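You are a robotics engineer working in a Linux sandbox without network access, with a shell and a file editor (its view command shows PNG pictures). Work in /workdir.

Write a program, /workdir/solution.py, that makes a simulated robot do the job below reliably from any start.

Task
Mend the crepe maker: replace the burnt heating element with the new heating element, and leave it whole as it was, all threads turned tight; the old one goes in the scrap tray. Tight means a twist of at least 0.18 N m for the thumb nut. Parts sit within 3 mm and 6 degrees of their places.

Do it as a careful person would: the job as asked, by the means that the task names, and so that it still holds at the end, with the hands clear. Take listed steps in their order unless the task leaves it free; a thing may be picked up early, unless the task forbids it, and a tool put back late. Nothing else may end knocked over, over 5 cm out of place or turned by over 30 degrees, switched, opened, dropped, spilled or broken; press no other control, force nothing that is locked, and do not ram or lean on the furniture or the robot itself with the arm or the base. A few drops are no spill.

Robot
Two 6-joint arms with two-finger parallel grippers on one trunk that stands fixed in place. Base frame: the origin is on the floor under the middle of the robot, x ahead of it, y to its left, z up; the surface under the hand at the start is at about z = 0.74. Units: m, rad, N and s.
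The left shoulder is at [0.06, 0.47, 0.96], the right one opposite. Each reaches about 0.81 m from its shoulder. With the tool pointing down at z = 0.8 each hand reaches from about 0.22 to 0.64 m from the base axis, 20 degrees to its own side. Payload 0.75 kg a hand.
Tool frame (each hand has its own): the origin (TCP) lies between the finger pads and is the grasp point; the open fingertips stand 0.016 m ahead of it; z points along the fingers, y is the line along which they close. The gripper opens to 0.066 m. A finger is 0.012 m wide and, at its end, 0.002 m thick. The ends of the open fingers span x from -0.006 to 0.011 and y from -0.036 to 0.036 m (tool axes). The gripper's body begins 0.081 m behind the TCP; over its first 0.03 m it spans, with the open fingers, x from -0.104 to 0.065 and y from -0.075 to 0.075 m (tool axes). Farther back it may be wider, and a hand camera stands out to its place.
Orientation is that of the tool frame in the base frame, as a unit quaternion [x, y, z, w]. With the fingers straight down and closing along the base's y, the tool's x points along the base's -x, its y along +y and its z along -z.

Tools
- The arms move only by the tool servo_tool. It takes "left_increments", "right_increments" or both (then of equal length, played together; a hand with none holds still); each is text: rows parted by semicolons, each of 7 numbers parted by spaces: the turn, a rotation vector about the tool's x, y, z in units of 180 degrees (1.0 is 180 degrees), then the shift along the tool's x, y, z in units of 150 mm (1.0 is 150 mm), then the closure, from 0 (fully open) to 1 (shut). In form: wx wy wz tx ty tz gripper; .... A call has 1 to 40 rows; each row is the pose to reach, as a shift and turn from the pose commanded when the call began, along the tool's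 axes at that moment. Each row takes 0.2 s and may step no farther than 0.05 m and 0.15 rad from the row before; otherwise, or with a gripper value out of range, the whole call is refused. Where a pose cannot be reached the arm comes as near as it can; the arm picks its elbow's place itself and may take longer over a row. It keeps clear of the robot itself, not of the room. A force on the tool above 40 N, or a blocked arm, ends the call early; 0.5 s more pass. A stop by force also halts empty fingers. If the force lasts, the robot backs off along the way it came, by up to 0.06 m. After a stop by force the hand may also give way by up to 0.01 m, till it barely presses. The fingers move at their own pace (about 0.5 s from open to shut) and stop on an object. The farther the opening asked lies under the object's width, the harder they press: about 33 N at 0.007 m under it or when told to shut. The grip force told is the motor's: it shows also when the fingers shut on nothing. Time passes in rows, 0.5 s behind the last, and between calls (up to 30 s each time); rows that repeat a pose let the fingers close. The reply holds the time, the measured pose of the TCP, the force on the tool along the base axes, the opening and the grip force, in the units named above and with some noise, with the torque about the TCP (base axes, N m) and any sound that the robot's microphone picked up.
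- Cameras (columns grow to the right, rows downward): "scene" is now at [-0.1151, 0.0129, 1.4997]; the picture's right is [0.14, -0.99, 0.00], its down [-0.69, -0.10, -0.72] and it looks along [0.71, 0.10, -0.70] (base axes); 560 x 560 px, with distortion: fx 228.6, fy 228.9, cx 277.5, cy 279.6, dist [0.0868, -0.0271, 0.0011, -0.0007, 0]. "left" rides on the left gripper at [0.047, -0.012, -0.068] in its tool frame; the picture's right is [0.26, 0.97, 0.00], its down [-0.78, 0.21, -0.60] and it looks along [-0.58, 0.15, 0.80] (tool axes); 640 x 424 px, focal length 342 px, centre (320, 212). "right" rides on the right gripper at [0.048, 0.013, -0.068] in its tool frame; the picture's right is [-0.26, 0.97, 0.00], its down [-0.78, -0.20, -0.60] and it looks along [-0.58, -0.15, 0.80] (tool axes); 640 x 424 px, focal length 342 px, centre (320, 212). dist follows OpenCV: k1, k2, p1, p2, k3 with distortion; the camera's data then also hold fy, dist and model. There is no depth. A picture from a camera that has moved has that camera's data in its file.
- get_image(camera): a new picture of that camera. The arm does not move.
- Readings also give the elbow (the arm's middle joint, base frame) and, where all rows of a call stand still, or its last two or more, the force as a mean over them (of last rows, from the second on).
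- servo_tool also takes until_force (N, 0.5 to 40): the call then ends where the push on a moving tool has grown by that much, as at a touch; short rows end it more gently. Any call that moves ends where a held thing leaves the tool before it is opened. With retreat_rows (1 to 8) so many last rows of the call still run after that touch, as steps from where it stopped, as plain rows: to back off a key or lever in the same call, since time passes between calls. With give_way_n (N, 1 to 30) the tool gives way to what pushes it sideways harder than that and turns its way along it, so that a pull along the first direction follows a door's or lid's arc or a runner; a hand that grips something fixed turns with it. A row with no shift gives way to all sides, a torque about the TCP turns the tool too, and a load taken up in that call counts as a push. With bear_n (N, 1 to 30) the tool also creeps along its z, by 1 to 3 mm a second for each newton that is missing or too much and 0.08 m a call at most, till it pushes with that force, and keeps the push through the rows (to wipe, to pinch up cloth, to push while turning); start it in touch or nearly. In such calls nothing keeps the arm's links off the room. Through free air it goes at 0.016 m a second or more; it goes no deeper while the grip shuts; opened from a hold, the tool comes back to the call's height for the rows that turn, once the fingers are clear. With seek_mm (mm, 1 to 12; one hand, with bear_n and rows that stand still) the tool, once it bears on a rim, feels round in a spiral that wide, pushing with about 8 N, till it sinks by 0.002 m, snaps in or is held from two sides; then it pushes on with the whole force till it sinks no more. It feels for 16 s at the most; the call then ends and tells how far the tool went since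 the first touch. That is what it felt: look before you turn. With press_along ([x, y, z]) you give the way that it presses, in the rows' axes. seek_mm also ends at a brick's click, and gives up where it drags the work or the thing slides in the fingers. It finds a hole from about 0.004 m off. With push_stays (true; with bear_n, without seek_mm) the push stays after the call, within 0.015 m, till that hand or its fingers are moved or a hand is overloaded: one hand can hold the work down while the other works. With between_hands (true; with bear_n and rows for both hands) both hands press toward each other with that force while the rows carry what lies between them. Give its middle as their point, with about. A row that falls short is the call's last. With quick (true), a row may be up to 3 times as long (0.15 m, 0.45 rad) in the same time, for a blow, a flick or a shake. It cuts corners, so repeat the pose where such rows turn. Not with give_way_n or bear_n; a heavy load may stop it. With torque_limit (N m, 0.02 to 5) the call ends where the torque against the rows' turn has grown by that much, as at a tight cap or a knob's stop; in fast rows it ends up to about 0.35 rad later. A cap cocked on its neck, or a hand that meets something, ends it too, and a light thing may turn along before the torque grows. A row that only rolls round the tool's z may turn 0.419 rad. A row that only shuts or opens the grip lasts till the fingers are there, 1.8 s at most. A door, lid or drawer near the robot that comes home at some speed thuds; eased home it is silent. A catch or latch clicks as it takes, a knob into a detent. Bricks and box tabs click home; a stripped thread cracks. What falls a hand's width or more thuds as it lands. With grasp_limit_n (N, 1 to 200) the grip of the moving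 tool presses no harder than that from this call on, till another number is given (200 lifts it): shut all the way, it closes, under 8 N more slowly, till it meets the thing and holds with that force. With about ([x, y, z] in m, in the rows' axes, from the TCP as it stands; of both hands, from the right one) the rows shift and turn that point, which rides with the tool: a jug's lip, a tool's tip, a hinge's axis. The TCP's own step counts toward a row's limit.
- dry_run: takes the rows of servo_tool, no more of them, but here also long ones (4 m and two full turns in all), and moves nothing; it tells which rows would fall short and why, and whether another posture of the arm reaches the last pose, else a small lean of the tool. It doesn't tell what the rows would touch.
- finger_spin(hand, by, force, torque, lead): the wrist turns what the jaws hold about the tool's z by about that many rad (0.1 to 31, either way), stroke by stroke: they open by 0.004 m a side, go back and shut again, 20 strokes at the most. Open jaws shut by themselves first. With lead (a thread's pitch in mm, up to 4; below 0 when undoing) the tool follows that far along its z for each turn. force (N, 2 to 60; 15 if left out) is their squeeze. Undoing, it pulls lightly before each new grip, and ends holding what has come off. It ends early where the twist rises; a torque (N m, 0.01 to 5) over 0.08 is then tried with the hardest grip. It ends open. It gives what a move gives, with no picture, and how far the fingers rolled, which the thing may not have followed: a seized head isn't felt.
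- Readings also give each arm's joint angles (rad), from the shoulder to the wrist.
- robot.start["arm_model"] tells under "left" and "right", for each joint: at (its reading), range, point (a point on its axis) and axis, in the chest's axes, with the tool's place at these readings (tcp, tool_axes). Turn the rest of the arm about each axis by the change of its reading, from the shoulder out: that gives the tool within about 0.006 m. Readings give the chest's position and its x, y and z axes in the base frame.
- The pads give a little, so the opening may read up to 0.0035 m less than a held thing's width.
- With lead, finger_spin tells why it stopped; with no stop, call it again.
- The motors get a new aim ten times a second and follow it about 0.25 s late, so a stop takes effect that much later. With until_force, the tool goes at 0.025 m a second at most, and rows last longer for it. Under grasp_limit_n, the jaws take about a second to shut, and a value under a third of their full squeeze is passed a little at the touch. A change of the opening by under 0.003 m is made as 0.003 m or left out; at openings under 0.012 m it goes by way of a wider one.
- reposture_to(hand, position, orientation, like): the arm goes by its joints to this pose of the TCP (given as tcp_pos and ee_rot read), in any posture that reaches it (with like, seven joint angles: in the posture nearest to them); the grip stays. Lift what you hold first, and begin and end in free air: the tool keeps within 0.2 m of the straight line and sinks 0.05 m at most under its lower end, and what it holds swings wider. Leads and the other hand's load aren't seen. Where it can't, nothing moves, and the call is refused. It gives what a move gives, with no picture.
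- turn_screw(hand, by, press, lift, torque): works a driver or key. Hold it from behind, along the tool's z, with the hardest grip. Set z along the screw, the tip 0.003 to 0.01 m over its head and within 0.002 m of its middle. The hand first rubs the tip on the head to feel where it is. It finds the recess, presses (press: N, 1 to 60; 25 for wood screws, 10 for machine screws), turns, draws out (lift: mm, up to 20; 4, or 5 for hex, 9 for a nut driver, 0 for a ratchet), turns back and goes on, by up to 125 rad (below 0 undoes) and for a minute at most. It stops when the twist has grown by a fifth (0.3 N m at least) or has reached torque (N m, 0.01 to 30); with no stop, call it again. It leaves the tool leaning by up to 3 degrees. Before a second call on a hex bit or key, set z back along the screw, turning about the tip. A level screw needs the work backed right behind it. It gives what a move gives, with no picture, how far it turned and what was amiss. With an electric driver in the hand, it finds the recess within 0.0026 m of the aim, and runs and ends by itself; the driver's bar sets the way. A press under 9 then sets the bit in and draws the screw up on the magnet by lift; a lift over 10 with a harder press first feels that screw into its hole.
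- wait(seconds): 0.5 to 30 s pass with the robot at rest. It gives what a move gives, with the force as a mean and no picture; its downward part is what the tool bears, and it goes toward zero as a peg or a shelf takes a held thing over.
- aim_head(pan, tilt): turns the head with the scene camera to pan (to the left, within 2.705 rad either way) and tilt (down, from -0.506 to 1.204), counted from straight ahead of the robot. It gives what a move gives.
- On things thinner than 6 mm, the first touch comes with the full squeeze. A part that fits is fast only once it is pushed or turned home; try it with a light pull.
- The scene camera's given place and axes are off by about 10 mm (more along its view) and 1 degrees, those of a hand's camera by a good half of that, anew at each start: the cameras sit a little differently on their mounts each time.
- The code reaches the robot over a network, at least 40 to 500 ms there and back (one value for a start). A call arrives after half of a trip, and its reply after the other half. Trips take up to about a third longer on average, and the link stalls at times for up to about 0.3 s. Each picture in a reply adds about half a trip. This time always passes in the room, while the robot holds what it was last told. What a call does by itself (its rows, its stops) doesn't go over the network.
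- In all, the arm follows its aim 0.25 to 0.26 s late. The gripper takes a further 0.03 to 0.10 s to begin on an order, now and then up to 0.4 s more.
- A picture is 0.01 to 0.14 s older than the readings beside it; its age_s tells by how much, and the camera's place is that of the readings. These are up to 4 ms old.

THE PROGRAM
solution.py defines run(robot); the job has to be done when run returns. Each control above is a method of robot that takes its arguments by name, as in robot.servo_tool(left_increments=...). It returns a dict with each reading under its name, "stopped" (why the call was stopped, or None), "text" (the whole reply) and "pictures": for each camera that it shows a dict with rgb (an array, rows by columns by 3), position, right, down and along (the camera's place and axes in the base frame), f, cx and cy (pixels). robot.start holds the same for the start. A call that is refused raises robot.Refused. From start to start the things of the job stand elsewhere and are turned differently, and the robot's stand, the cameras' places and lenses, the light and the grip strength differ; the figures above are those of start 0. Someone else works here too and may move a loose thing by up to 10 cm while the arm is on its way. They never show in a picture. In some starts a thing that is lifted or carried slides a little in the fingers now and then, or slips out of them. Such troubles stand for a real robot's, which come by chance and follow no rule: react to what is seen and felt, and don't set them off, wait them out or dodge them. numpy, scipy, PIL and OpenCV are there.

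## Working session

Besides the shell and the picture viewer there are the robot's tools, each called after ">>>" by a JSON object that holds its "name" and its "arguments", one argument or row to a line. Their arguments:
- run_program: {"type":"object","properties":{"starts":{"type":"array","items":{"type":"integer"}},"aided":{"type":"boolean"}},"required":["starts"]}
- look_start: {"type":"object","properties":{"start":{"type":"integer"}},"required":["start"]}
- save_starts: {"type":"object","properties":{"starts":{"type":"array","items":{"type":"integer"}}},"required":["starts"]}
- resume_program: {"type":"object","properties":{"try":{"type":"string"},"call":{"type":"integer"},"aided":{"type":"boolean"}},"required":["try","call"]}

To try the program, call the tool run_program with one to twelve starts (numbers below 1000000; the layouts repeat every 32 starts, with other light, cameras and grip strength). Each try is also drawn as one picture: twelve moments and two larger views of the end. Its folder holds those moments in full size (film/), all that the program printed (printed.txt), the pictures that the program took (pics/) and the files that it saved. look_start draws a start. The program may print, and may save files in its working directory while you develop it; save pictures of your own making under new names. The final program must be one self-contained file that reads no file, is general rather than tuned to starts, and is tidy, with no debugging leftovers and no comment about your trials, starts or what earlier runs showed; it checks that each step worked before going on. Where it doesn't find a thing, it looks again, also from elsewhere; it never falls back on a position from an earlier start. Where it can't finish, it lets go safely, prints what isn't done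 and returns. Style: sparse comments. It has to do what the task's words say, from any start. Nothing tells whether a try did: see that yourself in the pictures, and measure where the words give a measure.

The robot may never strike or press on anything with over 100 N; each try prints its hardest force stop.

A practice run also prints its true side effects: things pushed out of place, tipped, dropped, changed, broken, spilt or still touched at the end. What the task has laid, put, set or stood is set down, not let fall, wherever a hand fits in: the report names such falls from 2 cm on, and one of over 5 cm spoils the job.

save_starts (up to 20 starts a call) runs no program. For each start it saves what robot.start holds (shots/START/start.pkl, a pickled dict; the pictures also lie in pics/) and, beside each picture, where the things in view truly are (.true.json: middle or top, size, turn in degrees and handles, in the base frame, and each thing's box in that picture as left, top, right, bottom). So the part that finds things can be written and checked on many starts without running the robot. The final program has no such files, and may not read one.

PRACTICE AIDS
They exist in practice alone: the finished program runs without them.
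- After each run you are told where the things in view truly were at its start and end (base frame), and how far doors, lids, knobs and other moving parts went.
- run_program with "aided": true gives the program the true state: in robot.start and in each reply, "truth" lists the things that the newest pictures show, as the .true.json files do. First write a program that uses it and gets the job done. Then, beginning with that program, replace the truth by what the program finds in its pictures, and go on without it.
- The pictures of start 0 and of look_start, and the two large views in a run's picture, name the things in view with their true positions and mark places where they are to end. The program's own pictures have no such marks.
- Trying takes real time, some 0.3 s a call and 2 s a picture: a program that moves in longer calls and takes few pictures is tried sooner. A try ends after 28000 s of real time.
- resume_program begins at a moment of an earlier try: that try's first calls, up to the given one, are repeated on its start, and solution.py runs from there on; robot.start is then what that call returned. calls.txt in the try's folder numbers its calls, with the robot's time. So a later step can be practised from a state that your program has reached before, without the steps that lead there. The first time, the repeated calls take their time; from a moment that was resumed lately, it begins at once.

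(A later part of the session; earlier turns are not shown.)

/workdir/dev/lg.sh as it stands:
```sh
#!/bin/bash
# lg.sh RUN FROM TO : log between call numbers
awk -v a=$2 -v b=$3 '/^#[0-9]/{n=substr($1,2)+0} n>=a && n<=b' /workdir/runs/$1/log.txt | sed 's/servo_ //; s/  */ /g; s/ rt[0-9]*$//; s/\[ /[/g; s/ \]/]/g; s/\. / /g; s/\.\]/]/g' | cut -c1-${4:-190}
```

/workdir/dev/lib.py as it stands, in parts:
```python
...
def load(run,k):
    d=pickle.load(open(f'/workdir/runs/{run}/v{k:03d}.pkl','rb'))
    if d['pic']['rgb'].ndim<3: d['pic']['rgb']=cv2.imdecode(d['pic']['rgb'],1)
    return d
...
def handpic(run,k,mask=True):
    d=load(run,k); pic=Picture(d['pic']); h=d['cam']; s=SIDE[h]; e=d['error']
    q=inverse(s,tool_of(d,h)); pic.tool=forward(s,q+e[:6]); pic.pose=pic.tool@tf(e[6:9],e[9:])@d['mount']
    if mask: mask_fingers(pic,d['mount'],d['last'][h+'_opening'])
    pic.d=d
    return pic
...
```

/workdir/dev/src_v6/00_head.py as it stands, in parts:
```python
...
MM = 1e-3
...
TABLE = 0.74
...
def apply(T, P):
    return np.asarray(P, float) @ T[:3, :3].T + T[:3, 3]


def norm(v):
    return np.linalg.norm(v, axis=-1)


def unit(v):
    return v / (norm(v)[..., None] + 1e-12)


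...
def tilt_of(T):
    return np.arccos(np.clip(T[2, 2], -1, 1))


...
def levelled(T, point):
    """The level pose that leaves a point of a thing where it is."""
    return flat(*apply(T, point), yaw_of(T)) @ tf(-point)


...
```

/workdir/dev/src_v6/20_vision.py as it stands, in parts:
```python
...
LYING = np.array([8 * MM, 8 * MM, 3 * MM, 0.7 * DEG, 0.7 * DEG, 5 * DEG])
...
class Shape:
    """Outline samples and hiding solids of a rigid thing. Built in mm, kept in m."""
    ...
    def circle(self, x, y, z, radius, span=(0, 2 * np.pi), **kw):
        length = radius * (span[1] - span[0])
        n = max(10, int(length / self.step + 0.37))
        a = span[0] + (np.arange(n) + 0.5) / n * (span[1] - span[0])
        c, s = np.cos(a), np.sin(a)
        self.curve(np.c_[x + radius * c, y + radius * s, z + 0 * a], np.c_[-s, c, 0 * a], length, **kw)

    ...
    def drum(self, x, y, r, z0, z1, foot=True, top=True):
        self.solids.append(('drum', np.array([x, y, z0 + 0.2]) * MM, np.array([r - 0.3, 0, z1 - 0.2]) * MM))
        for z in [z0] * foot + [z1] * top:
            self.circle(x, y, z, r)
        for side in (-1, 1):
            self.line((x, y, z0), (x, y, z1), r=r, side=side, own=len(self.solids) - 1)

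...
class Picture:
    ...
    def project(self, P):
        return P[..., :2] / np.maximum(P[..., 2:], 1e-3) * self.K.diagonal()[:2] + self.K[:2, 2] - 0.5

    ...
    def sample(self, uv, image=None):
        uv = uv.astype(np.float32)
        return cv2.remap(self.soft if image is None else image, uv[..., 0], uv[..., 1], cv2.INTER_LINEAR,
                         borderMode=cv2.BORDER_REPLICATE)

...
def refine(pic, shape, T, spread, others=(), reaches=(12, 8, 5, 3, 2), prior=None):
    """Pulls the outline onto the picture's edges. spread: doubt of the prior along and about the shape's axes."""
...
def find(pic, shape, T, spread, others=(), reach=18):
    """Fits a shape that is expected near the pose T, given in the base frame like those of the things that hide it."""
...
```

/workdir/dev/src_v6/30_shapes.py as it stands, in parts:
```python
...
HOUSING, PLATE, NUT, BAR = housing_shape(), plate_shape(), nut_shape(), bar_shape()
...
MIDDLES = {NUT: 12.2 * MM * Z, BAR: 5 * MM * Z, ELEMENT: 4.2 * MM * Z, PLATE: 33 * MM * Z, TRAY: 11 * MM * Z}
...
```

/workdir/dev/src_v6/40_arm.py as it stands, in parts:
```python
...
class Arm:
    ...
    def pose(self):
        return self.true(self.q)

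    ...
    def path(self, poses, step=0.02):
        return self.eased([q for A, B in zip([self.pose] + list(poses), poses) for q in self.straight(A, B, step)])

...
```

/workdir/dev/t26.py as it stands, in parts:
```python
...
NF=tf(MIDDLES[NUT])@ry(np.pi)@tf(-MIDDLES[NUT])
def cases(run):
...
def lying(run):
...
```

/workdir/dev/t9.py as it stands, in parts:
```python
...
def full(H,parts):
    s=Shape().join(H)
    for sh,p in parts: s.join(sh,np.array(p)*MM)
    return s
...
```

```bash
cd /workdir/dev; cat > t27.py <<'E'
from t26 import *
def mk():
    w=Shape(1.0); w.drum(0,0,13.75,6.3,18.1)
    h=Shape(0.5); h.solids=NUT.solids
    for z in (0,18.1): h.circle(0,0,z,3.05)
    b=Shape(1.0); b.drum(0,0,7.6,0,6.3); b.solids+=w.solids
    return w,h,b
W,H,B=mk(); FIX=np.full(6,1e-5)
def one(c):
    run,k,P,tag=c
    if load(run,k)['cam']=='scene' or 0.3<tilt_of(P)<2.8: return None
    pic=handpic(run,k)
    if P[2,2]<0: P=P@NF
    a=find(pic,NUT,levelled(P,MIDDLES[NUT]),LYING*(1,1,4,2,2,2),(),40)
    if a.share<0.68: return None
    w=refine(pic,W,a.T,LYING,reaches=(5,3,2))
    s=[refine(pic,S,T,FIX,reaches=(2,)) for S,T in ((H,w.T),(H,w.T@NF),(B,w.T@NF))]
    # darkness of the hole
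    def dark(T,z):
        uv=pic.project(apply(T,np.array([(2.0*np.cos(t),2.0*np.sin(t),z) for t in np.arange(12)*np.pi/6])*MM))
        return float(pic.sample(uv[None]).mean())
    d=dark(w.T,18.1)/dark(w.T@NF,0)
    Q=pic.pose@a.T
    tr=[t for t in pic.d['truth'] or [] if 'nut' in t['name'] and norm(np.array(t['centre'][:2])-Q[:2,3])<0.02]
    return s[2].share,d,s[1].share-s[0].share,'%s %3d %-6s hole up %.2f flip %.2f boss %.2f %3d dark %.2f z %.1f slant %.0f dist %.0f true %s'%(run,k,tag,s[0].share,s[1].share,s[2].share,s[2].count,d,(Q[2,3]-TABLE)*1e3,np.degrees(np.arccos(abs(unit(a.T[:3,3])@a.T[:3,2]))),a.T[2,3]*1e3,tr[0]['tilt'] if tr else '?')
if __name__=='__main__':
    cv2.setNumThreads(1)
    runs=[os.path.basename(d) for d in sorted(glob.glob('/workdir/runs/01[5-9]_*'))]
    C=[c for r in runs for c in cases(r)]+[c for r in runs if r>'017' for c in lying(r)]
    with mp.Pool(2) as p: r=[x for x in p.map(one,C,1) if x]
    for j in (0,1):
        r.sort(key=lambda x:-x[j]); print(len(r),np.percentile([x[j] for x in r],[10,50,90]))
        for x in r[:19]: print(x[-1])
E
OMP_NUM_THREADS=1 timeout 560 python3 t27.py
```

```text
242 [0.0578 0.2117 0.4081]
019_start163  43 first  hole up 0.70 flip 0.78 boss 0.95  35 dark 0.99 z -2.3 slant 9 dist 255 true ?
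016_start68  75 first  hole up 0.44 flip 0.50 boss 0.88  30 dark 1.11 z -6.2 slant 15 dist 279 true 180
019_start163 159 retake hole up 0.24 flip 0.56 boss 0.87  60 dark 1.21 z -6.3 slant 17 dist 147 true ?
019_start163  44 second hole up 0.60 flip 0.50 boss 0.84  48 dark 1.03 z -5.6 slant 14 dist 170 true ?
019_start166 172 first  hole up 0.56 flip 0.33 boss 0.84  31 dark 1.02 z -2.2 slant 11 dist 257 true ?
016_start68  76 second hole up 0.38 flip 0.38 boss 0.83  48 dark 1.39 z -4.4 slant 30 dist 165 true 180
019_start166 173 second hole up 0.46 flip 0.31 boss 0.72  42 dark 1.30 z -4.6 slant 32 dist 165 true ?
019_start163  45 take   hole up 0.27 flip 0.20 boss 0.70  46 dark 2.27 z -5.3 slant 34 dist 143 true ?
016_start68  71 second hole up 0.15 flip 0.38 boss 0.70  39 dark 1.80 z 54.1 slant 32 dist 166 true 180
017_start78  68 put    hole up 1.00 flip 0.58 boss 0.58  46 dark 0.77 z -0.1 slant 20 dist 130 true ?
016_start68  70 first  hole up 0.57 flip 0.36 boss 0.57  32 dark 1.09 z 54.6 slant 10 dist 186 true 180
017_start82 100 retake hole up 1.00 flip 0.25 boss 0.55  37 dark 0.79 z -0.2 slant 19 dist 147 true ?
019_start163  48 put    hole up 0.31 flip 0.19 boss 0.55  39 dark 1.88 z -5.4 slant 34 dist 135 true ?
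016_start68  72 take   hole up 0.44 flip 0.68 boss 0.53  41 dark 1.11 z 54.8 slant 18 dist 133 true 180
018_start118  43 put    hole up 1.00 flip 0.30 boss 0.51  41 dark 0.70 z 0.6 slant 19 dist 124 true 0
018_start114  51 take   hole up 1.00 flip 0.41 boss 0.49  40 dark 0.80 z 115.1 slant 23 dist 113 true 0
016_start68 100 second hole up 1.00 flip 0.23 boss 0.49  28 dark 0.59 z 2.2 slant 32 dist 165 true 0
017_start78  35 put    hole up 1.00 flip 0.58 boss 0.47  36 dark 0.72 z -0.7 slant 20 dist 130 true ?
019_start166 174 take   hole up 0.33 flip 0.61 boss 0.47  35 dark 1.60 z -0.4 slant 21 dist 137 true ?
242 [0.5888 0.6863 0.8018]
019_start163  45 take   hole up 0.27 flip 0.20 boss 0.70  46 dark 2.27 z -5.3 slant 34 dist 143 true ?
019_start163  48 put    hole up 0.31 flip 0.19 boss 0.55  39 dark 1.88 z -5.4 slant 34 dist 135 true ?
016_start68  71 second hole up 0.15 flip 0.38 boss 0.70  39 dark 1.80 z 54.1 slant 32 dist 166 true 180
016_start68  77 take   hole up 0.21 flip 0.47 boss 0.45  35 dark 1.62 z -2.5 slant 22 dist 134 true 180
019_start166 174 take   hole up 0.33 flip 0.61 boss 0.47  35 dark 1.60 z -0.4 slant 21 dist 137 true ?
016_start68  76 second hole up 0.38 flip 0.38 boss 0.83  48 dark 1.39 z -4.4 slant 30 dist 165 true 180
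019_start166 173 second hole up 0.46 flip 0.31 boss 0.72  42 dark 1.30 z -4.6 slant 32 dist 165 true ?
019_start163 159 retake hole up 0.24 flip 0.56 boss 0.87  60 dark 1.21 z -6.3 slant 17 dist 147 true ?
016_start68  72 take   hole up 0.44 flip 0.68 boss 0.53  41 dark 1.11 z 54.8 slant 18 dist 133 true 180
016_start68  75 first  hole up 0.44 flip 0.50 boss 0.88  30 dark 1.11 z -6.2 slant 15 dist 279 true 180
016_start68  70 first  hole up 0.57 flip 0.36 boss 0.57  32 dark 1.09 z 54.6 slant 10 dist 186 true 180
019_start163  44 second hole up 0.60 flip 0.50 boss 0.84  48 dark 1.03 z -5.6 slant 14 dist 170 true ?
019_start166 172 first  hole up 0.56 flip 0.33 boss 0.84  31 dark 1.02 z -2.2 slant 11 dist 257 true ?
019_start163  43 first  hole up 0.70 flip 0.78 boss 0.95  35 dark 0.99 z -2.3 slant 9 dist 255 true ?
019_start177 151 first  hole up 1.00 flip 1.00 boss 0.00   0 dark 0.98 z 3.3 slant 0 dist 235 true ?
019_start177 153 take   hole up 1.00 flip 0.29 boss 0.35  25 dark 0.87 z 0.7 slant 21 dist 139 true ?
019_start168  68 put    hole up 1.00 flip 0.15 boss 0.32  25 dark 0.86 z -2.2 slant 17 dist 127 true ?
018_start114 146 retake hole up 1.00 flip 0.58 boss 0.36  28 dark 0.86 z 0.5 slant 22 dist 129 true 0
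017_start91  46 put    hole up 1.00 flip 0.21 boss 0.29  23 dark 0.85 z -1.1 slant 19 dist 126 true ?
```

```bash
cd /workdir/dev; ./lg.sh 019_start166 478 560 150 | sed 's/stops so far.*//' | grep -v '^maker\|^aim\|^load' | head -120
```

```text
#478 pic 169 left
spot right thumb nut 0.99 140 [-0.4 -0.3 -1 -0.1 -0.2 0]
#479 891.2 left=1 L[598.7 544.1 804.2] F[8.7, 1.2, -2.2] T[-0.05, -0.02, -0.06] op 40.4/0
#480 pic 170 left
spot right thumb nut 1.00 143 [-0 0.1 0.7 -0.1 -0 -0]
#481 893.0 left=3 L[600.1 542.9 770.4] F[1.0, 0.1, 2.2] T[0.06, 0.09, 0.08] op 40.4/0
#482 893.8 left=1 L[600 540.9 769.4] F[-4.9, -0.6, 2.2] T[-0.02, -0.07, -0.07] op 40.4/0
#483 894.8 left=1 L[598.9 541 769.2] F[-7.1, -0.1, 2.1] T[-0.01, -0.07, -0.09] op 26.6/33
#484 896.0 left=3 L[596.1 540.2 792.9] F[2.0, 0.0, -5.2] T[0.07, -0.06, -0.03] op 26.6/33
#485 pic 171 left
#486 898.6 left=27 L[595.4 539.3 905.3] F[1.9, 1.2, 0.5] T[-0.08, 0.03, 0.0] op 0.0/24 stopped in row 5 (left hand): the held thing left the tool; the
** !! screw the right thumb nut tight: the right thumb nut has slipped out of the fingers (call 486)
#487 899.6 left=2 right=2 L[595.4 539.3 905.2] F[1.1, 0.4, 0.7] T[-0.07, 0.05, 0.0] op 0.0/23 R[197.1 -695.2 975.8] F[1.4, -0.5, -0.1] T[0.04, 0.1, -0
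#488 900.8 left=3 L[594.5 539.1 929.4] F[0.7, 1.2, -3.4] T[0.07, -0.07, -0.06] op 0.0/23
#489 902.8 left=5 L[566.9 531.7 932.5] F[9.8, 0.7, -0.8] T[0.05, -0.08, -0.1] op 66.0/0
#490 pic 172 left
seek right thumb nut 0.87 90 shown 1.00 gap 24.6 [576 498 772] tilt 174
seek right thumb nut 0.88 80 shown 1.00 gap 0.0 [582 497 747] tilt 174
#491 912.1 left=14 L[561.9 481.1 826.7] F[0.5, 0.2, 2.4] T[-0.03, 0.12, 0.0] op 66.0/0
#492 pic 173 left
seek right thumb nut 0.88 134 shown 1.00 gap 1.0 [579 501 747] tilt 179
found right thumb nut [578.7 500.9 759.4 -0 178.7 0.3]
#493 919.8 left=22 L[580.3 543.6 787.9] F[-9.6, -3.7, 3.1] T[-0.09, 0.08, 0.03] op 42.0/0
#494 pic 174 left
spot right thumb nut 0.82 160 [-1.9 -3.2 -4.2 0.3 4.1 0]
#495 921.8 left=4 L[582 510.1 762.1] F[1.5, 1.3, 1.2] T[0.0, 0.16, 0.02] op 42.0/0
#496 922.6 left=1 L[581.4 515.3 759.8] F[-1.7, -0.8, 2.7] T[0.04, 0.15, -0.02] op 42.0/0
#497 923.6 left=1 L[581 515.7 759.7] F[-8.2, -3.8, 4.8] T[0.12, -0.07, 0.07] op 26.2/33
#498 924.8 left=3 L[577.9 514.4 781.7] F[10.6, 3.6, -5.6] T[-0.01, -0.18, 0.02] op 26.2/33
#499 pic 175 left
#500 931.0 left=25 L[580.9 564.2 792.7] F[-8.5, -3.3, 2.1] T[-0.02, 0.13, 0.03] op 26.2/33
#501 pic 176 left
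#502 933.0 left=4 L[581.7 556 772.7] F[-11.3, -3.5, 5.9] T[0.07, 0.08, 0.02] op 26.2/33
#503 934.0 left=1 L[581.1 555.5 769.7] F[-9.6, -3.7, 3.1] T[0.07, 0.09, 0.01] op 44.2/0
#504 935.4 left=4 L[583.2 576.2 799] F[-6.8, -3.3, -0.3] T[0.0, -0.19, 0.06] op 44.2/0
#505 940.2 left=21 L[557 538.1 928.8] F[12.1, -0.2, 0.6] T[-0.08, 0.01, -0.08] op 66.0/0
#506 pic 177 left
seek right thumb nut 0.92 61 shown 1.00 gap 2.2 [586 544 756] tilt 89
#507 949.7 left=16 L[569.9 525.9 838.7] F[1.0, 0.3, 2.8] T[-0.02, 0.13, -0.02] op 66.0/0
#508 pic 178 left
seek right thumb nut 0.93 107 shown 1.00 gap 4.2 [584 545 758] tilt 89
found right thumb nut [584.3 557.5 757.8 72.2 62.7 -65.7]
#509 956.6 left=19 L[583.7 519 804.3] F[-2.6, 0.2, 2.9] T[-0.04, 0.07, 0.02] op 42.0/0
#510 pic 179 left
spot right thumb nut 0.99 134 [3.5 -1 -1.6 -0 0.4 0]
#511 958.5 left=4 L[584.3 541.8 768.7] F[1.9, -0.4, 2.9] T[-0.04, 0.11, -0.02] op 42.0/0
#512 959.4 left=1 L[583.1 543.2 766.6] F[2.3, -0.8, 1.7] T[-0.03, 0.08, 0.03] op 42.0/0
#513 960.4 left=1 L[583.4 544 766.3] F[-0.1, -0.6, 3.7] T[-0.13, 0.01, -0.02] op 26.6/33
#514 961.6 left=3 L[580.8 543.4 790] F[9.4, -1.8, -5.0] T[0.05, -0.1, -0.03] op 26.6/33
#515 pic 180 left
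#516 969.3 left=33 L[588.9 560 784.9] F[-5.5, -0.1, 4.3] T[0.07, 0.01, 0.02] op 26.6/32
#517 pic 181 left
#518 971.3 left=4 L[586.7 559.3 763.6] F[-6.1, -0.6, 2.6] T[0.07, 0.02, 0.0] op 26.6/33
#519 972.3 left=1 L[588.3 560 764.1] F[-1.7, -1.2, 2.0] T[0.06, 0.03, 0.02] op 44.5/0
#520 973.8 left=4 L[566.9 549.4 787.1] F[6.1, 0.9, -5.5] T[-0.08, -0.02, -0.04] op 44.5/0
#521 980.7 left=31 L[571.8 554.6 939.4] F[-9.9, -0.8, -0.6] T[0.05, 0.0, -0.06] op 65.5/0
#522 pic 182 left
seek right thumb nut 0.99 72 shown 1.00 gap 20.7 [592 555 773] tilt 1
seek right thumb nut 1.00 69 shown 1.00 gap 2.4 [596 557 755] tilt 0
#523 990.0 left=15 L[577.9 539.2 832.9] F[0.6, 0.1, 1.5] T[-0.02, 0.04, 0.06] op 65.5/0
#524 pic 183 left
seek right thumb nut 0.96 110 shown 1.00 gap 2.1 [594 559 754] tilt 1
found right thumb nut [594.2 559.1 742.2 0 0 0]
#525 996.5 left=18 L[595.7 559.1 810.1] F[1.0, 0.2, 2.7] T[0.03, 0.05, 0.02] op 40.6/0
#526 pic 184 left
spot right thumb nut 1.00 139 [1 0.6 1.1 -0.1 -0.1 -0]
#527 998.6 left=4 L[598.4 561.5 769.2] F[-10.2, -0.1, 1.7] T[-0.04, 0.08, -0.07] op 40.6/0
#528 999.4 left=1 L[596.5 560.2 765.8] F[9.1, 1.2, -2.0] T[0.03, 0.07, 0.0] op 40.6/0
#529 1000.2 left=1 L[594.8 559.9 764.8] F[1.5, 0.2, -1.7] T[0.0, -0.1, 0.07] op 40.6/0
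#530 1001.2 left=1 L[594.7 560 765] F[1.8, -0.2, -0.7] T[0.02, -0.06, 0.02] op 26.7/33
#531 1002.4 left=3 L[593.7 560 790.3] F[3.0, 0.5, -5.3] T[-0.08, -0.08, 0.07] op 26.7/33
#532 pic 185 left
#533 1009.0 left=27 L[404.2 96 898.7] F[0.8, 0.3, 1.7] T[0.12, -0.02, -0.04] op 26.7/33
#534 pic 186 left
#535 1010.8 left=2 L[406.5 100 892.2] F[0.0, -1.3, 2.0] T[0.08, -0.01, 0.09] op 26.7/33
#536 pic 187 left
#537 1012.5 left=2 L[403.3 100.1 884.8] F[-4.0, 2.7, 0.9] T[-0.05, -0.11, 0.02] op 26.7/33
#538 pic 188 left
#539 1013.9 left=1 L[403.8 99.4 883.7] F[-3.6, 4.0, 0.2] T[0.07, -0.03, 0.01] op 26.7/33
#540 pic 189 left
#541 1015.4 left=1 L[404.1 98.2 883.6] F[1.5, -0.7, 3.9] T[0.12, 0.08, 0.07] op 26.7/33
#542 pic 190 left
#543 1017.0 left=1 L[404.2 98 883.8] F[-3.6, 3.2, 3.1] T[0.07, 0.0, 0.07] op 26.7/34
#544 pic 191 left
#545 1018.5 left=1 L[404.3 98 883.9] F[-6.9, 6.2, 1.7] T[-0.1, 0.02, 0.05] op 26.7/32
#546 1019.3 left=1 L[404.4 98 883.9] F[-3.2, 2.8, 6.8] T[0.06, 0.17, 0.04] op 26.7/34
#547 pic 192 left
sunk [array([0.7, -0.3, 14.4])] [[-3.2, 2.8, 6.8]]
#548 1024.3 left=19 L[403.2 98.2 877.4] F[-2.8, 3.6, 1.1] T[0.01, -0.04, 0.11] op 26.4/33
#549 1025.2 left=1 L[403.3 98.2 877.4] F[-4.2, 2.7, 1.2] T[-0.06, -0.03, 0.08] op 26.4/33
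#550 pic 193 left
sunk [array([0.2, -1.7, 7])] [[-4.2, 2.7, 1.2]]
#551 1026.7 left=1 L[403.1 98.8 876.4] F[0.0, 0.2, 3.7] T[0.1, 0.06, 0.05] op 26.4/33
#552 pic 194 left
sunk [array([0.8, -1.5, 7.4])] [[0.0, 0.2, 3.7]]
#553 1028.4 left=2 L[403.2 98.3 876.9] F[-0.4, 2.0, -1.0] T[-0.09, -0.1, 0.01] op 26.4/33
#554 1030.2 left=5 L[402.7 99.7 876.8] F[-4.2, 3.6, -1.6] T[-0.05, -0.11, -0.08] op 40.4/0
#555 pic 195 left
spot right thumb nut 0.95 152 [0.4 -0.3 -0.4 0.1 -0.7 0]
#556 1031.9 left=3 L[401.9 101.7 877.4] F[6.9, -7.6, -0.9] T[0.0, 0.1, -0.09] op 40.4/0
#557 1032.7 left=1 L[400.4 100.2 880] F[5.4, -5.9, -2.3] T[-0.02, -0.06, 0.0] op 40.4/0
risen 7.0
#558 1039.9 left=31 L[401.7 97.3 885] F[-2.7, 3.9, -0.9] T[-0.05, -0.02, -0.04] op 39.8/0
#559 pic 196 left
spot right thumb nut 0.95 152 [-0.3 0.4 0.7 0.1 -0.1 0]
#560 1041.3 left=1 L[400.3 99.9 881.7] F[2.1, -1.9, 1.4] T[0.0, 0.06, -0.09] op 39.8/0
risen 6.9
```

```bash
cd /workdir/dev; sed -i 's/return s\[2\].share,d,s\[1\].share-s\[0\].share,/return s[2].share-s[0].share,d,0,/; s/for j in (0,1):/for j in (0,):/; s/for x in r\[:19\]: print(x\[-1\])/for x in r[10:24]: print("%.2f"%x[0],x[-1])/' t27.py; OMP_NUM_THREADS=1 timeout 560 python3 t27.py
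```

```text
242 [-0.9422 -0.7883 -0.5919]
0.24 019_start163  48 put    hole up 0.31 flip 0.19 boss 0.55  39 dark 1.88 z -5.4 slant 34 dist 135 true ?
0.13 019_start166 174 take   hole up 0.33 flip 0.61 boss 0.47  35 dark 1.60 z -0.4 slant 21 dist 137 true ?
0.09 016_start68  72 take   hole up 0.44 flip 0.68 boss 0.53  41 dark 1.11 z 54.8 slant 18 dist 133 true 180
0.00 016_start68  70 first  hole up 0.57 flip 0.36 boss 0.57  32 dark 1.09 z 54.6 slant 10 dist 186 true 180
-0.42 017_start78  68 put    hole up 1.00 flip 0.58 boss 0.58  46 dark 0.77 z -0.1 slant 20 dist 130 true ?
-0.45 017_start82 100 retake hole up 1.00 flip 0.25 boss 0.55  37 dark 0.79 z -0.2 slant 19 dist 147 true ?
-0.49 018_start118  43 put    hole up 1.00 flip 0.30 boss 0.51  41 dark 0.70 z 0.6 slant 19 dist 124 true 0
-0.51 018_start114  51 take   hole up 1.00 flip 0.41 boss 0.49  40 dark 0.80 z 115.1 slant 23 dist 113 true 0
-0.51 016_start68 100 second hole up 1.00 flip 0.23 boss 0.49  28 dark 0.59 z 2.2 slant 32 dist 165 true 0
-0.53 017_start78  35 put    hole up 1.00 flip 0.58 boss 0.47  36 dark 0.72 z -0.7 slant 20 dist 130 true ?
-0.53 019_start163  81 put    hole up 1.00 flip 0.44 boss 0.47  34 dark 0.61 z 1.0 slant 21 dist 136 true ?
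-0.57 017_start78 165 retake hole up 1.00 flip 0.56 boss 0.43  32 dark 0.68 z -0.7 slant 17 dist 135 true ?
-0.58 018_start112  48 put    hole up 1.00 flip 0.28 boss 0.42  32 dark 0.79 z 1.0 slant 23 dist 131 true 0
-0.59 017_start78 149 retake hole up 1.00 flip 0.61 boss 0.41  30 dark 0.73 z -1.9 slant 16 dist 137 true ?
```

```bash
cd /workdir/dev; grep -h "passed its limit" ../runs/019_start{166,175,177,163}/log.txt | cut -c1-170; ./lg.sh 019_start163 24 60 170 | sed 's/stops so far.*//' | grep -v '^#.* pic ' | head -70
```

```text
#636 1230.3 servo_ left=15 L[522.6  24.6 849.1] F[1.8, -2.2, 2.5] T[0.14, -0.17, 0.2] op 35.8/33 stopped in row 15 (left hand): the force on the tool passed its limit at 
#646 1247.5 servo_ left=6 L[522.3  21.2 850.8] F[-1.2, 0.2, 2.9] T[0.06, -0.37, 0.33] op 35.8/32 stopped in row 6 (left hand): the force on the tool passed its limit at 4
#657 1265.9 servo_ left=3 L[486.4 257.3 851.7] F[14.5, -12.1, -1.4] T[0.04, 0.17, -0.12] op 36.0/33 stopped in row 3 (left hand): the force on the tool passed its limit a
#621 1219.4 servo_ left=15 L[522.1  42.7 843.6] F[10.0, -6.0, 3.0] T[0.19, 0.11, 0.06] op 33.4/33 stopped in row 15 (left hand): the force on the tool passed its limit at
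#582 1148.8 servo_ left=3 L[447.1 241.6 852.9] F[11.2, -18.1, -2.0] T[0.09, 0.16, 0.56] op 36.2/31 stopped in row 3 (left hand): the force on the tool passed its limit at
#59 113.2 servo_ right=18 R[474.3 -54.2 852.7] F[9.5, 9.2, -2.7] T[0.0, 0.19, 0.24] op 36.8/33 stopped in row 6 (right hand): the force on the tool passed its limit at 42
#731 1836.5 servo_ left=1 L[448.5 345.2 870.8] F[3.7, -0.9, 3.5] T[-0.07, 0.21, -0.04] op 40.6/1 stopped in row 1 (left hand): the force on the tool passed its limit at 4
** !! screw the left thumb nut tight: a move was cut short (stopped in row 1 (left hand): the force on the tool passed its limit at 40 N (the readings are from after the 
maker 0.99 355 84 [-0.3 -0.1 0 0 -0 0.4] [0 0.2 -0.1 0.3 -0.3 0.2]
#25 47.8 left=11 L[461.1 167 956.4] F[-1.2, 0.8, 0.2] T[-0.1, -0.06, -0.06] op 65.9/0
maker 0.98 541 12 [0.5 1.2 -0 0 -0 -0.2] [0.3 -0 0.5 0.1 -0.1 -0.1]
table: maker 0.93 280 [-2.1 25.5 -7.1 0.2 -0.4 0.6]
table [0.255 -0.64] [1.095 0.72] [array([365., -215., 740., 0., 0., 180]), array([610 , -265 , 740 , 0 , 0 , 1.8])]
STATE 1 call 26 rt 141
slide [472.8 77.7 739.9 0 -0 -86] [400 235 740 -0 -0 -97]
#27 55.5 left=28 L[199.9 697.2 979.7] F[3.8, 3.9, 1.0] T[-0.1, 0.01, 0.09] op 65.9/0
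#28 63.4 right=35 R[478.1 -79.7 877.1] F[-1.1, 0.0, 1.6] T[-0.07, 0.06, 0.0] op 56.0/0
maker 0.82 641 84 [7.4 -7.3 0 -0 -0 -0.9] [0 -0 0 -0 0 0]
#30 67.3 right=3 R[476 -65.7 856] F[-5.7, -3.8, 2.3] T[-0.11, 0.09, -0.02] op 56.0/0
#31 68.5 right=1 R[474.3 -64.1 854.3] F[-7.5, -4.9, 1.1] T[-0.01, -0.07, -0.05] op 56.0/0
#32 69.5 right=1 R[474 -63.3 854.3] F[-8.1, -6.1, 1.2] T[-0.06, -0.08, -0.01] op 56.0/0
#33 71.3 right=1 R[471.6 -61.6 854.2] F[-8.8, -8.2, 2.4] T[0.24, -0.56, -0.51] op 44.2/33
** !! draw the maker within reach: the fingers missed the ear of the plate (call 33)
#34 72.5 left=2 right=2 L[203.1 694.2 979.3] F[0.4, -0.2, 0.2] T[0.03, 0.05, -0.04] op 65.9/0 R[471.6 -61.7 854.2] F[-4.7, -3.4, 2.2] T[0.17, -0.48, -0.46] op 44.2/33
#35 74.1 right=1 R[471.6 -61.7 854.3] F[1.7, 1.4, 0.3] T[-0.02, 0.07, 0.0] op 58.2/0
#36 76.3 right=7 R[473.3 -77.3 922.3] F[-0.3, 0.9, -3.9] T[0.08, -0.02, 0.05] op 58.2/0
slide [466.1 69.8 739.9 0 -0 -86.9] [400 235 740 -0 -0 -97]
#37 78.5 right=6 R[476.9 -83.6 895.1] F[0.8, 1.2, 2.8] T[-0.11, 0.08, 0.01] op 55.0/0
maker 0.86 687 84 [-0.3 0.3 0 -0 -0 0] [-0 0.2 -0.1 0 -0 -0]
#39 82.3 right=4 R[472 -60.8 853.5] F[-8.2, -4.9, 2.3] T[-0.12, 0.02, 0.07] op 55.0/0
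#40 83.4 right=1 R[471.1 -61 853.8] F[-9.0, -4.5, 0.5] T[0.03, -0.1, 0.12] op 55.0/0
#41 84.4 right=1 R[476.6 -63 853.6] F[5.8, 4.9, -0.5] T[0.04, 0.09, -0.06] op 55.0/1
#42 86.2 right=1 R[475.7 -62.7 853] F[4.3, 3.0, -1.2] T[-0.06, 0.19, 0.21] op 52.8/32
** !! draw the maker within reach: the fingers missed the ear of the plate (call 42)
#43 87.4 left=2 right=2 L[203 693.8 979.2] F[0.5, -0.7, -0.5] T[0.13, -0.04, 0.0] op 65.9/0 R[475.7 -62.7 852.9] F[-7.8, -3.9, -0.1] T[0.11, -0.51, -0.32] op 52.8/33
#44 89.5 right=1 R[475.8 -62.6 852.9] F[1.7, 0.4, -0.4] T[0.02, 0.11, 0.04] op 65.9/0
#45 91.8 right=7 R[478.5 -81.7 924.1] F[-0.2, 0.0, -4.4] T[0.12, -0.06, 0.01] op 65.9/0
slide [466.4 70.1 740 -0 -0 -86.9] [400 235 740 -0 -0 -97]
#46 94.0 right=6 R[474.6 -82.8 893.9] F[1.3, 0.2, 2.1] T[-0.08, 0.09, 0.01] op 56.0/0
maker 0.87 699 12 [-0.1 0.1 0 -0 -0 0] [-0.1 0 -0.1 -0 -0 0]
#48 96.5 right=4 R[475.4 -64.4 853.6] F[-8.3, -7.5, 0.6] T[-0.09, -0.04, 0.14] op 56.0/0
#49 97.5 right=1 R[474.4 -60.1 854.4] F[6.2, 3.5, -3.2] T[0.03, 0.01, 0.09] op 56.0/0
#50 98.6 right=1 R[472 -61.5 854.7] F[0.4, 1.6, -3.1] T[0.0, 0.0, -0.06] op 56.0/1
#51 100.3 right=1 R[471.9 -61.4 855] F[5.5, 4.7, -0.5] T[-0.22, 0.29, -0.01] op 44.2/33
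** !! draw the maker within reach: the fingers missed the ear of the plate (call 51)
#52 101.5 left=2 right=2 L[202.9 693.9 979.5] F[0.5, -0.8, -0.4] T[0.05, -0.01, 0.05] op 65.9/0 R[471.9 -61.5 855] F[0.8, 0.6, 0.5] T[0.11, -0.27, -0.19] op 44.2/33
#53 102.8 right=1 R[471.9 -61.5 855] F[2.0, 1.5, -0.3] T[-0.01, 0.09, 0.01] op 57.9/0
#54 105.1 right=7 R[472.3 -78.8 925.5] F[0.2, -0.4, -3.8] T[0.11, -0.07, 0.01] op 57.9/0
slide [466.5 70.1 740 -0 -0 -86.9] [400 235 740 -0 -0 -97]
#55 107.3 right=6 R[474.6 -83.9 895.3] F[1.9, 1.4, 3.4] T[-0.09, 0.1, 0.0] op 55.0/0
maker 0.88 725 12 [0.1 -0.1 -0 0 0 0.1] [-0 -0.1 0.1 -0 0 0.1]
#57 109.9 right=4 R[472.8 -60.6 854.3] F[-7.2, -5.5, 0.6] T[-0.08, 0.03, 0.15] op 55.0/0
#58 111.1 right=1 R[475.3 -60.7 854.6] F[-3.3, -3.5, 1.7] T[0.01, -0.15, -0.07] op 35.8/33
#59 113.2 right=18 R[474.3 -54.2 852.7] F[9.5, 9.2, -2.7] T[0.0, 0.19, 0.24] op 36.8/33 stopped in row 6 (right hand): the force on the tool passed its limit at 42 N (the
** tow right 1 151 [-91 158 4] [9.5, 9.2, -2.7] 0.0368
#60 114.4 right=2 R[474.3 -54.2 852.7] F[8.9, 8.3, -2.0] T[-0.02, 0.24, 0.27] op 36.5/32 
```

```bash
cd /workdir/dev; grep -h '^\*\* tow' ../runs/01[6-9]_*/log.txt | awk '{print $3,$4,$5}' | sort | uniq -c; grep -c "missed the ear" ../runs/01[4-9]_*/printed.txt | grep -v ':0'; for s in 166 175 177; do echo $s; grep -h '^slide\|^\*\* tow' ../runs/019_start$s/log.txt | tr -s ' ' | cut -c1-120; done; ./lg.sh 019_start163 60 112 150 | sed 's/stops so far.*//' | grep  '^slide\|^\*\*\|^#10[4-9]\|^#11\|^found\|^parks' ; grep -h '^#108 ' ../runs/019_start163/log.txt | cut -c1-400
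```

```text
     31 left -1 180
     20 left 1 146
      6 left 1 151
      1 left 1 157
      7 left 1 163
      5 left 1 169
     11 left 1 174
      8 left 1 180
      2 right 1 151
      2 right 1 157
      1 right 1 163
      3 right 1 169
      4 right 1 174
../runs/019_start163/printed.txt:3
166
slide [495.6 121.7 740. 0. -0. -83.1] [430. 235. 740. -0. -0. -97.]
** tow left 1 146 [18. 16. 0.] [5.4, -24.3, -9.0] 0.036
slide [ 432. 208.7 739.9 0.1 0.1 -106.8] [430. 235. 740. -0. -0. -97.]
slide [ 436.6 225.5 740. 0.5 0.2 -104.3] [495.6 121.7 740. 0. -0. -83.1]
** tow left 1 146 [-12. -29. 8.] [1.8, -2.2, 2.5] 0.0358
slide [499.8 156. 739.9 0. -0. -81.2] [495.6 121.7 740. 0. -0. -83.1]
** tow left 1 146 [-11. -26. 6.] [-1.2, 0.2, 2.9] 0.0358
slide [499.8 155.4 739.9 0. -0. -81.1] [495.6 121.7 740. 0. -0. -83.1]
** tow left -1 180 [-6. -9. 5.] [14.5, -12.1, -1.4] 0.036
slide [505.4 141. 739.9 -0. -0. -80.8] [495.6 121.7 740. 0. -0. -83.1]
175
slide [538. 150.7 740. 0. -0. -95.9] [430. 235. 740. -0. -0. -97.]
** tow left 1 146 [1. 2. 6.] [17.2, -15.5, -9.0] 0.0363
slide [ 484.1 212.9 739.8 0.1 0.1 -123.4] [430. 235. 740. -0. -0. -97.]
** tow left -1 180 [-2. -6. 2.] [21.2, 0.8, -8.6] 0.0361
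slide [427.5 242.7 739.9 -0. -0. -99.1] [430. 235. 740. -0. -0. -97.]
slide [ 426.4 235.5 739.9 0.3 0. -100.4] [538. 150.7 740. 0. -0. -95.9]
** tow left 1 151 [ 2. -19. 14.] [10.0, -6.0, 3.0] 0.0334
slide [492.5 177.7 740.1 0.1 -0. -77.4] [538. 150.7 740. 0. -0. -95.9]
** tow left -1 180 [-3. 0. 5.] [-26.2, 11.2, 2.1] 0.0363
slide [540.7 152.5 739.7 0.1 -0. -96.6] [538. 150.7 740. 0. -0. -95.9]
177
slide [517.8 127.6 740. -0. -0. -50.4] [445. 235. 740. -0. -0. -97.]
** tow left -1 180 [-0. 9. 0.] [5.0, -19.5, -4.5] 0.036
slide [508.3 225.1 739.9 0. -0.1 -70.3] [445. 235. 740. -0. -0. -97.]
** tow left 1 163 [ -6. -10. 2.] [20.0, -1.8, -4.6] 0.0365
slide [443.6 244.4 739.9 0. 0. -93.5] [445. 235. 740. -0. -0. -97.]
slide [442.6 248. 739.8 -0.2 0.4 -93.2] [517.8 127.6 740. -0. -0. -50.4]
** tow left -1 180 [-12. -16. 4.] [11.2, -18.1, -2.0] 0.0362
slide [451.1 125.8 739.4 0. -0.1 -88.3] [517.8 127.6 740. -0. -0. -50.4]
** tow left -1 180 [-13. -27. 3.] [-3.4, 28.4, 3.5] 0.0374
slide [451.9 126. 739.7 -0. -0.1 -88.3] [517.8 127.6 740. -0. -0. -50.4]
** tow left 1 146 [41. 32. 4.] [-29.4, 17.4, 7.6] 0.036
slide [483.7 114.5 739.9 0. 0. -76.1] [517.8 127.6 740. -0. -0. -50.4]
** tow left 1 146 [15. 21. 30.] [-18.4, -1.3, -3.8] 0.0371
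slide [515.6 124.8 739.9 0. -0. -62.4] [517.8 127.6 740. -0. -0. -50.4]
slide [454 78.1 740.4 -0 -0 -85.7] [400 235 740 -0 -0 -97]
** tow left 1 151 [11 2 1] [-9.0, -8.7, -7.5] 0.0358
slide [411.1 220.8 739.7 0.1 -0 -105.9] [400 235 740 -0 -0 -97]
parks {'plate': [370.0, -215.0, -90.0], 'new element': [505.0, 475.0, 90.0], 'burnt element': [340.0, 505.0, 180.0], 'clamp bar': [475.0, 595.0, 0.0],
found new element [341.1 -227.1 743.9 -0 -0 -178.3]
parks {'plate': [370.0, -215.0, -90.0], 'new element': [505.0, 475.0, 90.0], 'burnt element': [340.0, 505.0, 180.0], 'clamp bar': [475.0, 595.0, 0.0],
#104 242.3 left=29 L[289 -84.3 794] F[-2.1, 6.8, 2.1] T[0.08, 0.16, 0.02] op 39.7/33 
#105 pic 26 left
#106 244.9 left=5 L[288.7 -79 765.6] F[-0.2, 0.8, 1.2] T[0.1, 0.12, 0.02] op 39.7/33 
#107 246.2 left=1 L[288.4 -79.2 764.9] F[-1.0, 3.3, 2.0] T[-0.08, 0.03, 0.0] op 57.6/0 
#108 247.4 left=4 L[274.8 -77 777.2] F[1.8, -11.5, -5.0] T[-0.01, -0.05, -0.17] op 57.6/0 left hand out of reach, approached as far as the arm can: ro
** !! lay the new element ready: a move was cut short (out of reach) (call 108)
#109 248.6 left=2 right=2 L[274.7 -76.6 777.6] F[2.4, -12.2, -4.3] T[0.0, -0.07, -0.16] op 57.6/0 R[198.6 -695 987.2] F[-2.9, 2.8, -1.2] T[-0.04, -0.1
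#110 249.6 left=11 L[274.6 -76.6 777.7] F[2.3, -10.7, -4.8] T[0.0, -0.07, -0.15] op 57.6/0 left hand out of reach, approached as far as the arm can: r
#111 258.6 left=40 L[372 641.6 980.4] F[7.0, 3.3, 1.0] T[0.01, 0.1, 0.06] op 57.6/0 
#112 262.0 left=13 L[195.9 697.2 973.2] F[3.8, 3.7, 0.0] T[0.06, 0.06, 0.03] op 57.6/0 
#108 247.4 servo_ left=4 L[274.8 -77.  777.2] F[1.8, -11.5, -5.0] T[-0.01, -0.05, -0.17] op 57.6/0  left hand out of reach, approached as far as the arm can: row 2 (row 2: the arm would meet the robot's body; short by 0.003 m and 0.0 rad) | stops so far: 1, the hardest at 42 N rt873
```

```bash
cd /workdir/dev; ./lg.sh 019_start183 262 310 150 | sed 's/stops so far.*//' | grep -v '^#.* pic \|^maker' | head -90; grep -h '^\*\* tight\|^\*\* seated' ../runs/019_*/log.txt | awk '/tight/{print $3,$(NF-2),$(NF-1),$NF}' | sort -k2 -n | sed -n '1,4p;$p'
```

```text
load 0.96 146 18 [0 0 -0 0 -0 -0] tilt 0.5
aim [array([-0.2, -0.2, -1.2])] [array([0., 0., 0., -0., -0., 0])]
#263 511.0 left=2 L[421 268.8 851.5] F[-3.7, 0.8, 1.3] T[0.0, 0.05, 0.07] op 19.6/30
load 0.93 141 18 [0 0 -0 0.1 0 0] tilt 0.7
sunk [array([0.5, -0.1, 19.7])] [[-3.7, 0.8, 1.3]]
#265 512.2 left=1 L[421.8 268.6 851] F[2.4, -1.9, -0.2] T[-0.04, 0.1, -0.05] op 19.6/30
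load 0.94 143 18 [-0 -0 0 -0 -0 -0] tilt 0.4
aim [array([-0.5, -0.5, -8])] [array([0 , 14.5, 0 , -0 , -8 , -0])]
#267 513.7 left=2 L[420.7 268.7 842.7] F[-0.9, -1.3, 2.4] T[-0.02, -0.02, 0.0] op 19.6/30
load 0.90 137 18 [-0 0 0 0.1 -0 0] tilt 0.8
aim [array([-0.4, 0.7, 0.4])] [array([0 , -0 , 0 , -3.8, -0 , -0])]
#269 515.0 left=1 L[420.6 268.6 842.5] F[0.0, -1.3, 1.6] T[-0.01, -0.01, 0.04] op 19.6/30
load 0.92 140 18 [0 0 -0 0.1 -0 0] tilt 0.7
aim [array([-0.5, 0.8, 0.6])] [array([0 , -0 , 0 , -4.2, -0 , -0])]
#271 516.3 left=1 L[421 268.4 842] F[3.0, -3.1, 1.3] T[-0.04, 0.07, -0.03] op 19.6/30
load 0.94 145 18 [0.2 1.4 -1.4 6.8 -0.5 -0.2] tilt 6.4
aim [array([-0.7, -0.7, 2.5])] [array([0., -0., 0., -0., 8., 0])]
#273 517.6 left=1 L[420.3 268.6 841.9] F[2.4, -2.7, 0.9] T[-0.14, -0.11, -0.04] op 19.6/30
load 0.92 143 18 [-0 0 0 0.2 -0.1 -0] tilt 6.4
aim [array([-0.6, -0.1, 2.5])] [array([0 , -0 , 0 , -3.1, 5.1, 9.3])]
#275 518.8 left=1 L[420.2 268.5 842] F[-0.6, -0.9, -1.9] T[-0.21, -0.23, -0.03] op 19.6/30
#276 519.6 left=1 L[420.2 268.5 842] F[2.2, -3.1, 0.3] T[-0.06, -0.02, -0.01] op 19.6/30
load 0.90 138 18 [0 0 0 0 -0.1 -0] tilt 6.5
sunk [array([0.6, -0 , 9.1])] [[2.2, -3.1, 0.3]]
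#278 521.3 left=3 L[422.8 268 832.2] F[-7.6, 1.7, 2.1] T[-0.14, -0.08, -0.02] op 19.6/30
#279 522.3 left=2 L[422.8 268 832.1] F[-0.7, -1.2, 2.0] T[-0.22, 0.12, -0.13] op 19.6/30
#280 523.2 left=1 L[423.9 268.8 832.1] F[0.3, -0.2, 0.0] T[-0.01, 0.05, -0.05] op 35.7/0
#281 524.6 left=4 L[426.7 267.3 863.2] F[-0.8, -0.9, -3.3] T[-0.05, -0.06, -0.08] op 35.7/0
** seated clamp bar 0.86 [6.7 -0.9 -0.8 -2.8 -0.7 0.3] [6.6 -0.7 -0.8]
** !! put the clamp bar back: the clamp bar is not down in its seat (call 282)
#283 526.2 left=2 right=2 L[427.3 267.5 863.9] F[2.4, -2.2, -1.0] T[0.01, 0.03, -0.05] op 35.7/0 R[198.3 -701.3 992.1] F[-0.2, 0.3, -0.4] T[0.07, 0.04
#284 528.0 left=6 L[429.1 266.9 929.8] F[0.9, -1.3, -3.3] T[-0.09, -0.01, -0.01] op 35.7/0
#285 530.5 left=9 L[400.8 269.8 937.7] F[6.7, -2.9, 0.5] T[-0.11, -0.03, -0.04] op 65.5/0
seek clamp bar 0.93 210 shown 0.70 gap -3.1 [428 276 807] tilt 18
#287 543.4 left=8 L[417.9 264.1 974.6] F[1.0, -0.9, -3.5] T[0.04, -0.02, -0.1] op 65.5/0
seek clamp bar 0.95 245 shown 0.87 gap -3.9 [422 273 816] tilt 6
found clamp bar [422.9 272.8 810.7 2.5 -5.7 -96.2]
#289 550.4 left=16 L[419.7 273.2 872.7] F[1.2, -0.5, 4.5] T[0.05, 0.08, 0.11] op 33.6/0
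spot clamp bar 0.95 265 [0.8 -1.8 3 -5.7 1.5 0.2]
#291 552.9 left=5 L[419.6 268.9 832.8] F[1.3, -0.4, 2.6] T[0.09, -0.01, 0.03] op 33.6/0
#292 553.8 left=1 L[420 269.2 832.6] F[0.9, 1.1, 4.3] T[-0.16, 0.08, -0.08] op 19.6/30
#293 555.4 left=5 L[417.4 269.4 859.2] F[-1.0, -0.6, -4.3] T[-0.01, -0.05, 0.03] op 19.6/30
load 0.91 143 18 [0.1 0.8 -1.4 6.5 -1.1 -0.6] tilt 5.8
#295 558.3 left=9 L[422.8 268.8 879.7] F[0.5, -1.1, 0.8] T[0.07, 0.03, 0.05] op 19.6/30
load 0.92 143 18 [0 -0 0.1 0.1 0.2 0.1] tilt 0.8
#297 560.0 left=3 L[422.9 268.9 866] F[0.4, -1.9, 2.1] T[0.07, 0.03, -0.01] op 19.6/29
load 0.92 143 18 [-0 -0 0.1 -0 -0 -0] tilt 0.1
aim [array([-0.2, -0.7, -8])] [array([0 , 14.2, 0 , 0 , -6.7, 0])]
#299 561.5 left=2 L[421.4 269.7 859.2] F[-2.0, 0.1, 2.1] T[-0.02, 0.06, -0.04] op 19.6/30
load 0.93 145 18 [0.1 0 -0.1 -0 0.1 0] tilt 0.8
aim [array([0.4, 1 , -1.2])] [array([0 , 0 , 0 , 0 , -6.6, 0])]
#301 562.9 left=1 L[422.3 269.3 857.5] F[-0.5, 0.2, 0.0] T[0.05, 0.03, 0.04] op 19.6/30
load 0.94 147 18 [-0.1 0 0 0 -0 -0] tilt 0.8
aim [array([0 , 0.3, 0.4])] [array([0., -0., 0., -0., -0., 0])]
#303 564.1 left=1 L[423 268.5 855.9] F[-1.5, 0.0, 3.5] T[-0.08, 0.04, -0.05] op 19.6/30
load 0.92 144 18 [-0 -0 0 -0 -0 -0] tilt 0.6
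sunk [array([0.4, 0.4, 21.5])] [[-1.5, 0.0, 3.5]]
#305 565.4 left=1 L[422.7 268.2 854.5] F[4.9, -3.1, -2.4] T[0.02, 0.01, 0.03] op 19.6/29
load 0.94 146 18 [-0.1 -0 0 -0 -0 -0] tilt 0.4
aim [array([-0.7, -0.2, -8.6])] [array([0 , 15.5, 0 , -2.7, -9.5, -0])]
#307 566.9 left=2 L[422.8 268.3 847.2] F[-1.7, -1.2, 1.8] T[0.01, 0.02, 0.07] op 19.6/30
load 0.95 149 18 [-0.1 0 -0.2 -0 0.4 0.1] tilt 0.6
aim [array([-0.6, -0.4, -1.2])] [array([0., 0., 0., -0., 0., -0])]
#309 568.4 left=2 L[422.2 268.3 842] F[-1.3, -0.6, 2.7] T[-0.1, -0.01, -0.04] op 19.6/30
load 0.92 144 18 [0 -0 0.1 -0 -0.1 -0] tilt 1.2
sunk [array([0.6, -0.1, 7.5])] [[-1.3, -0.6, 2.7]]
left 0.29 0.06 0.8
inner 0.3 0.04 -0.0
right 0.34 0.08 0.7
inner 0.38 0.11 -0.2
left 0.57 0.09 0.4
```

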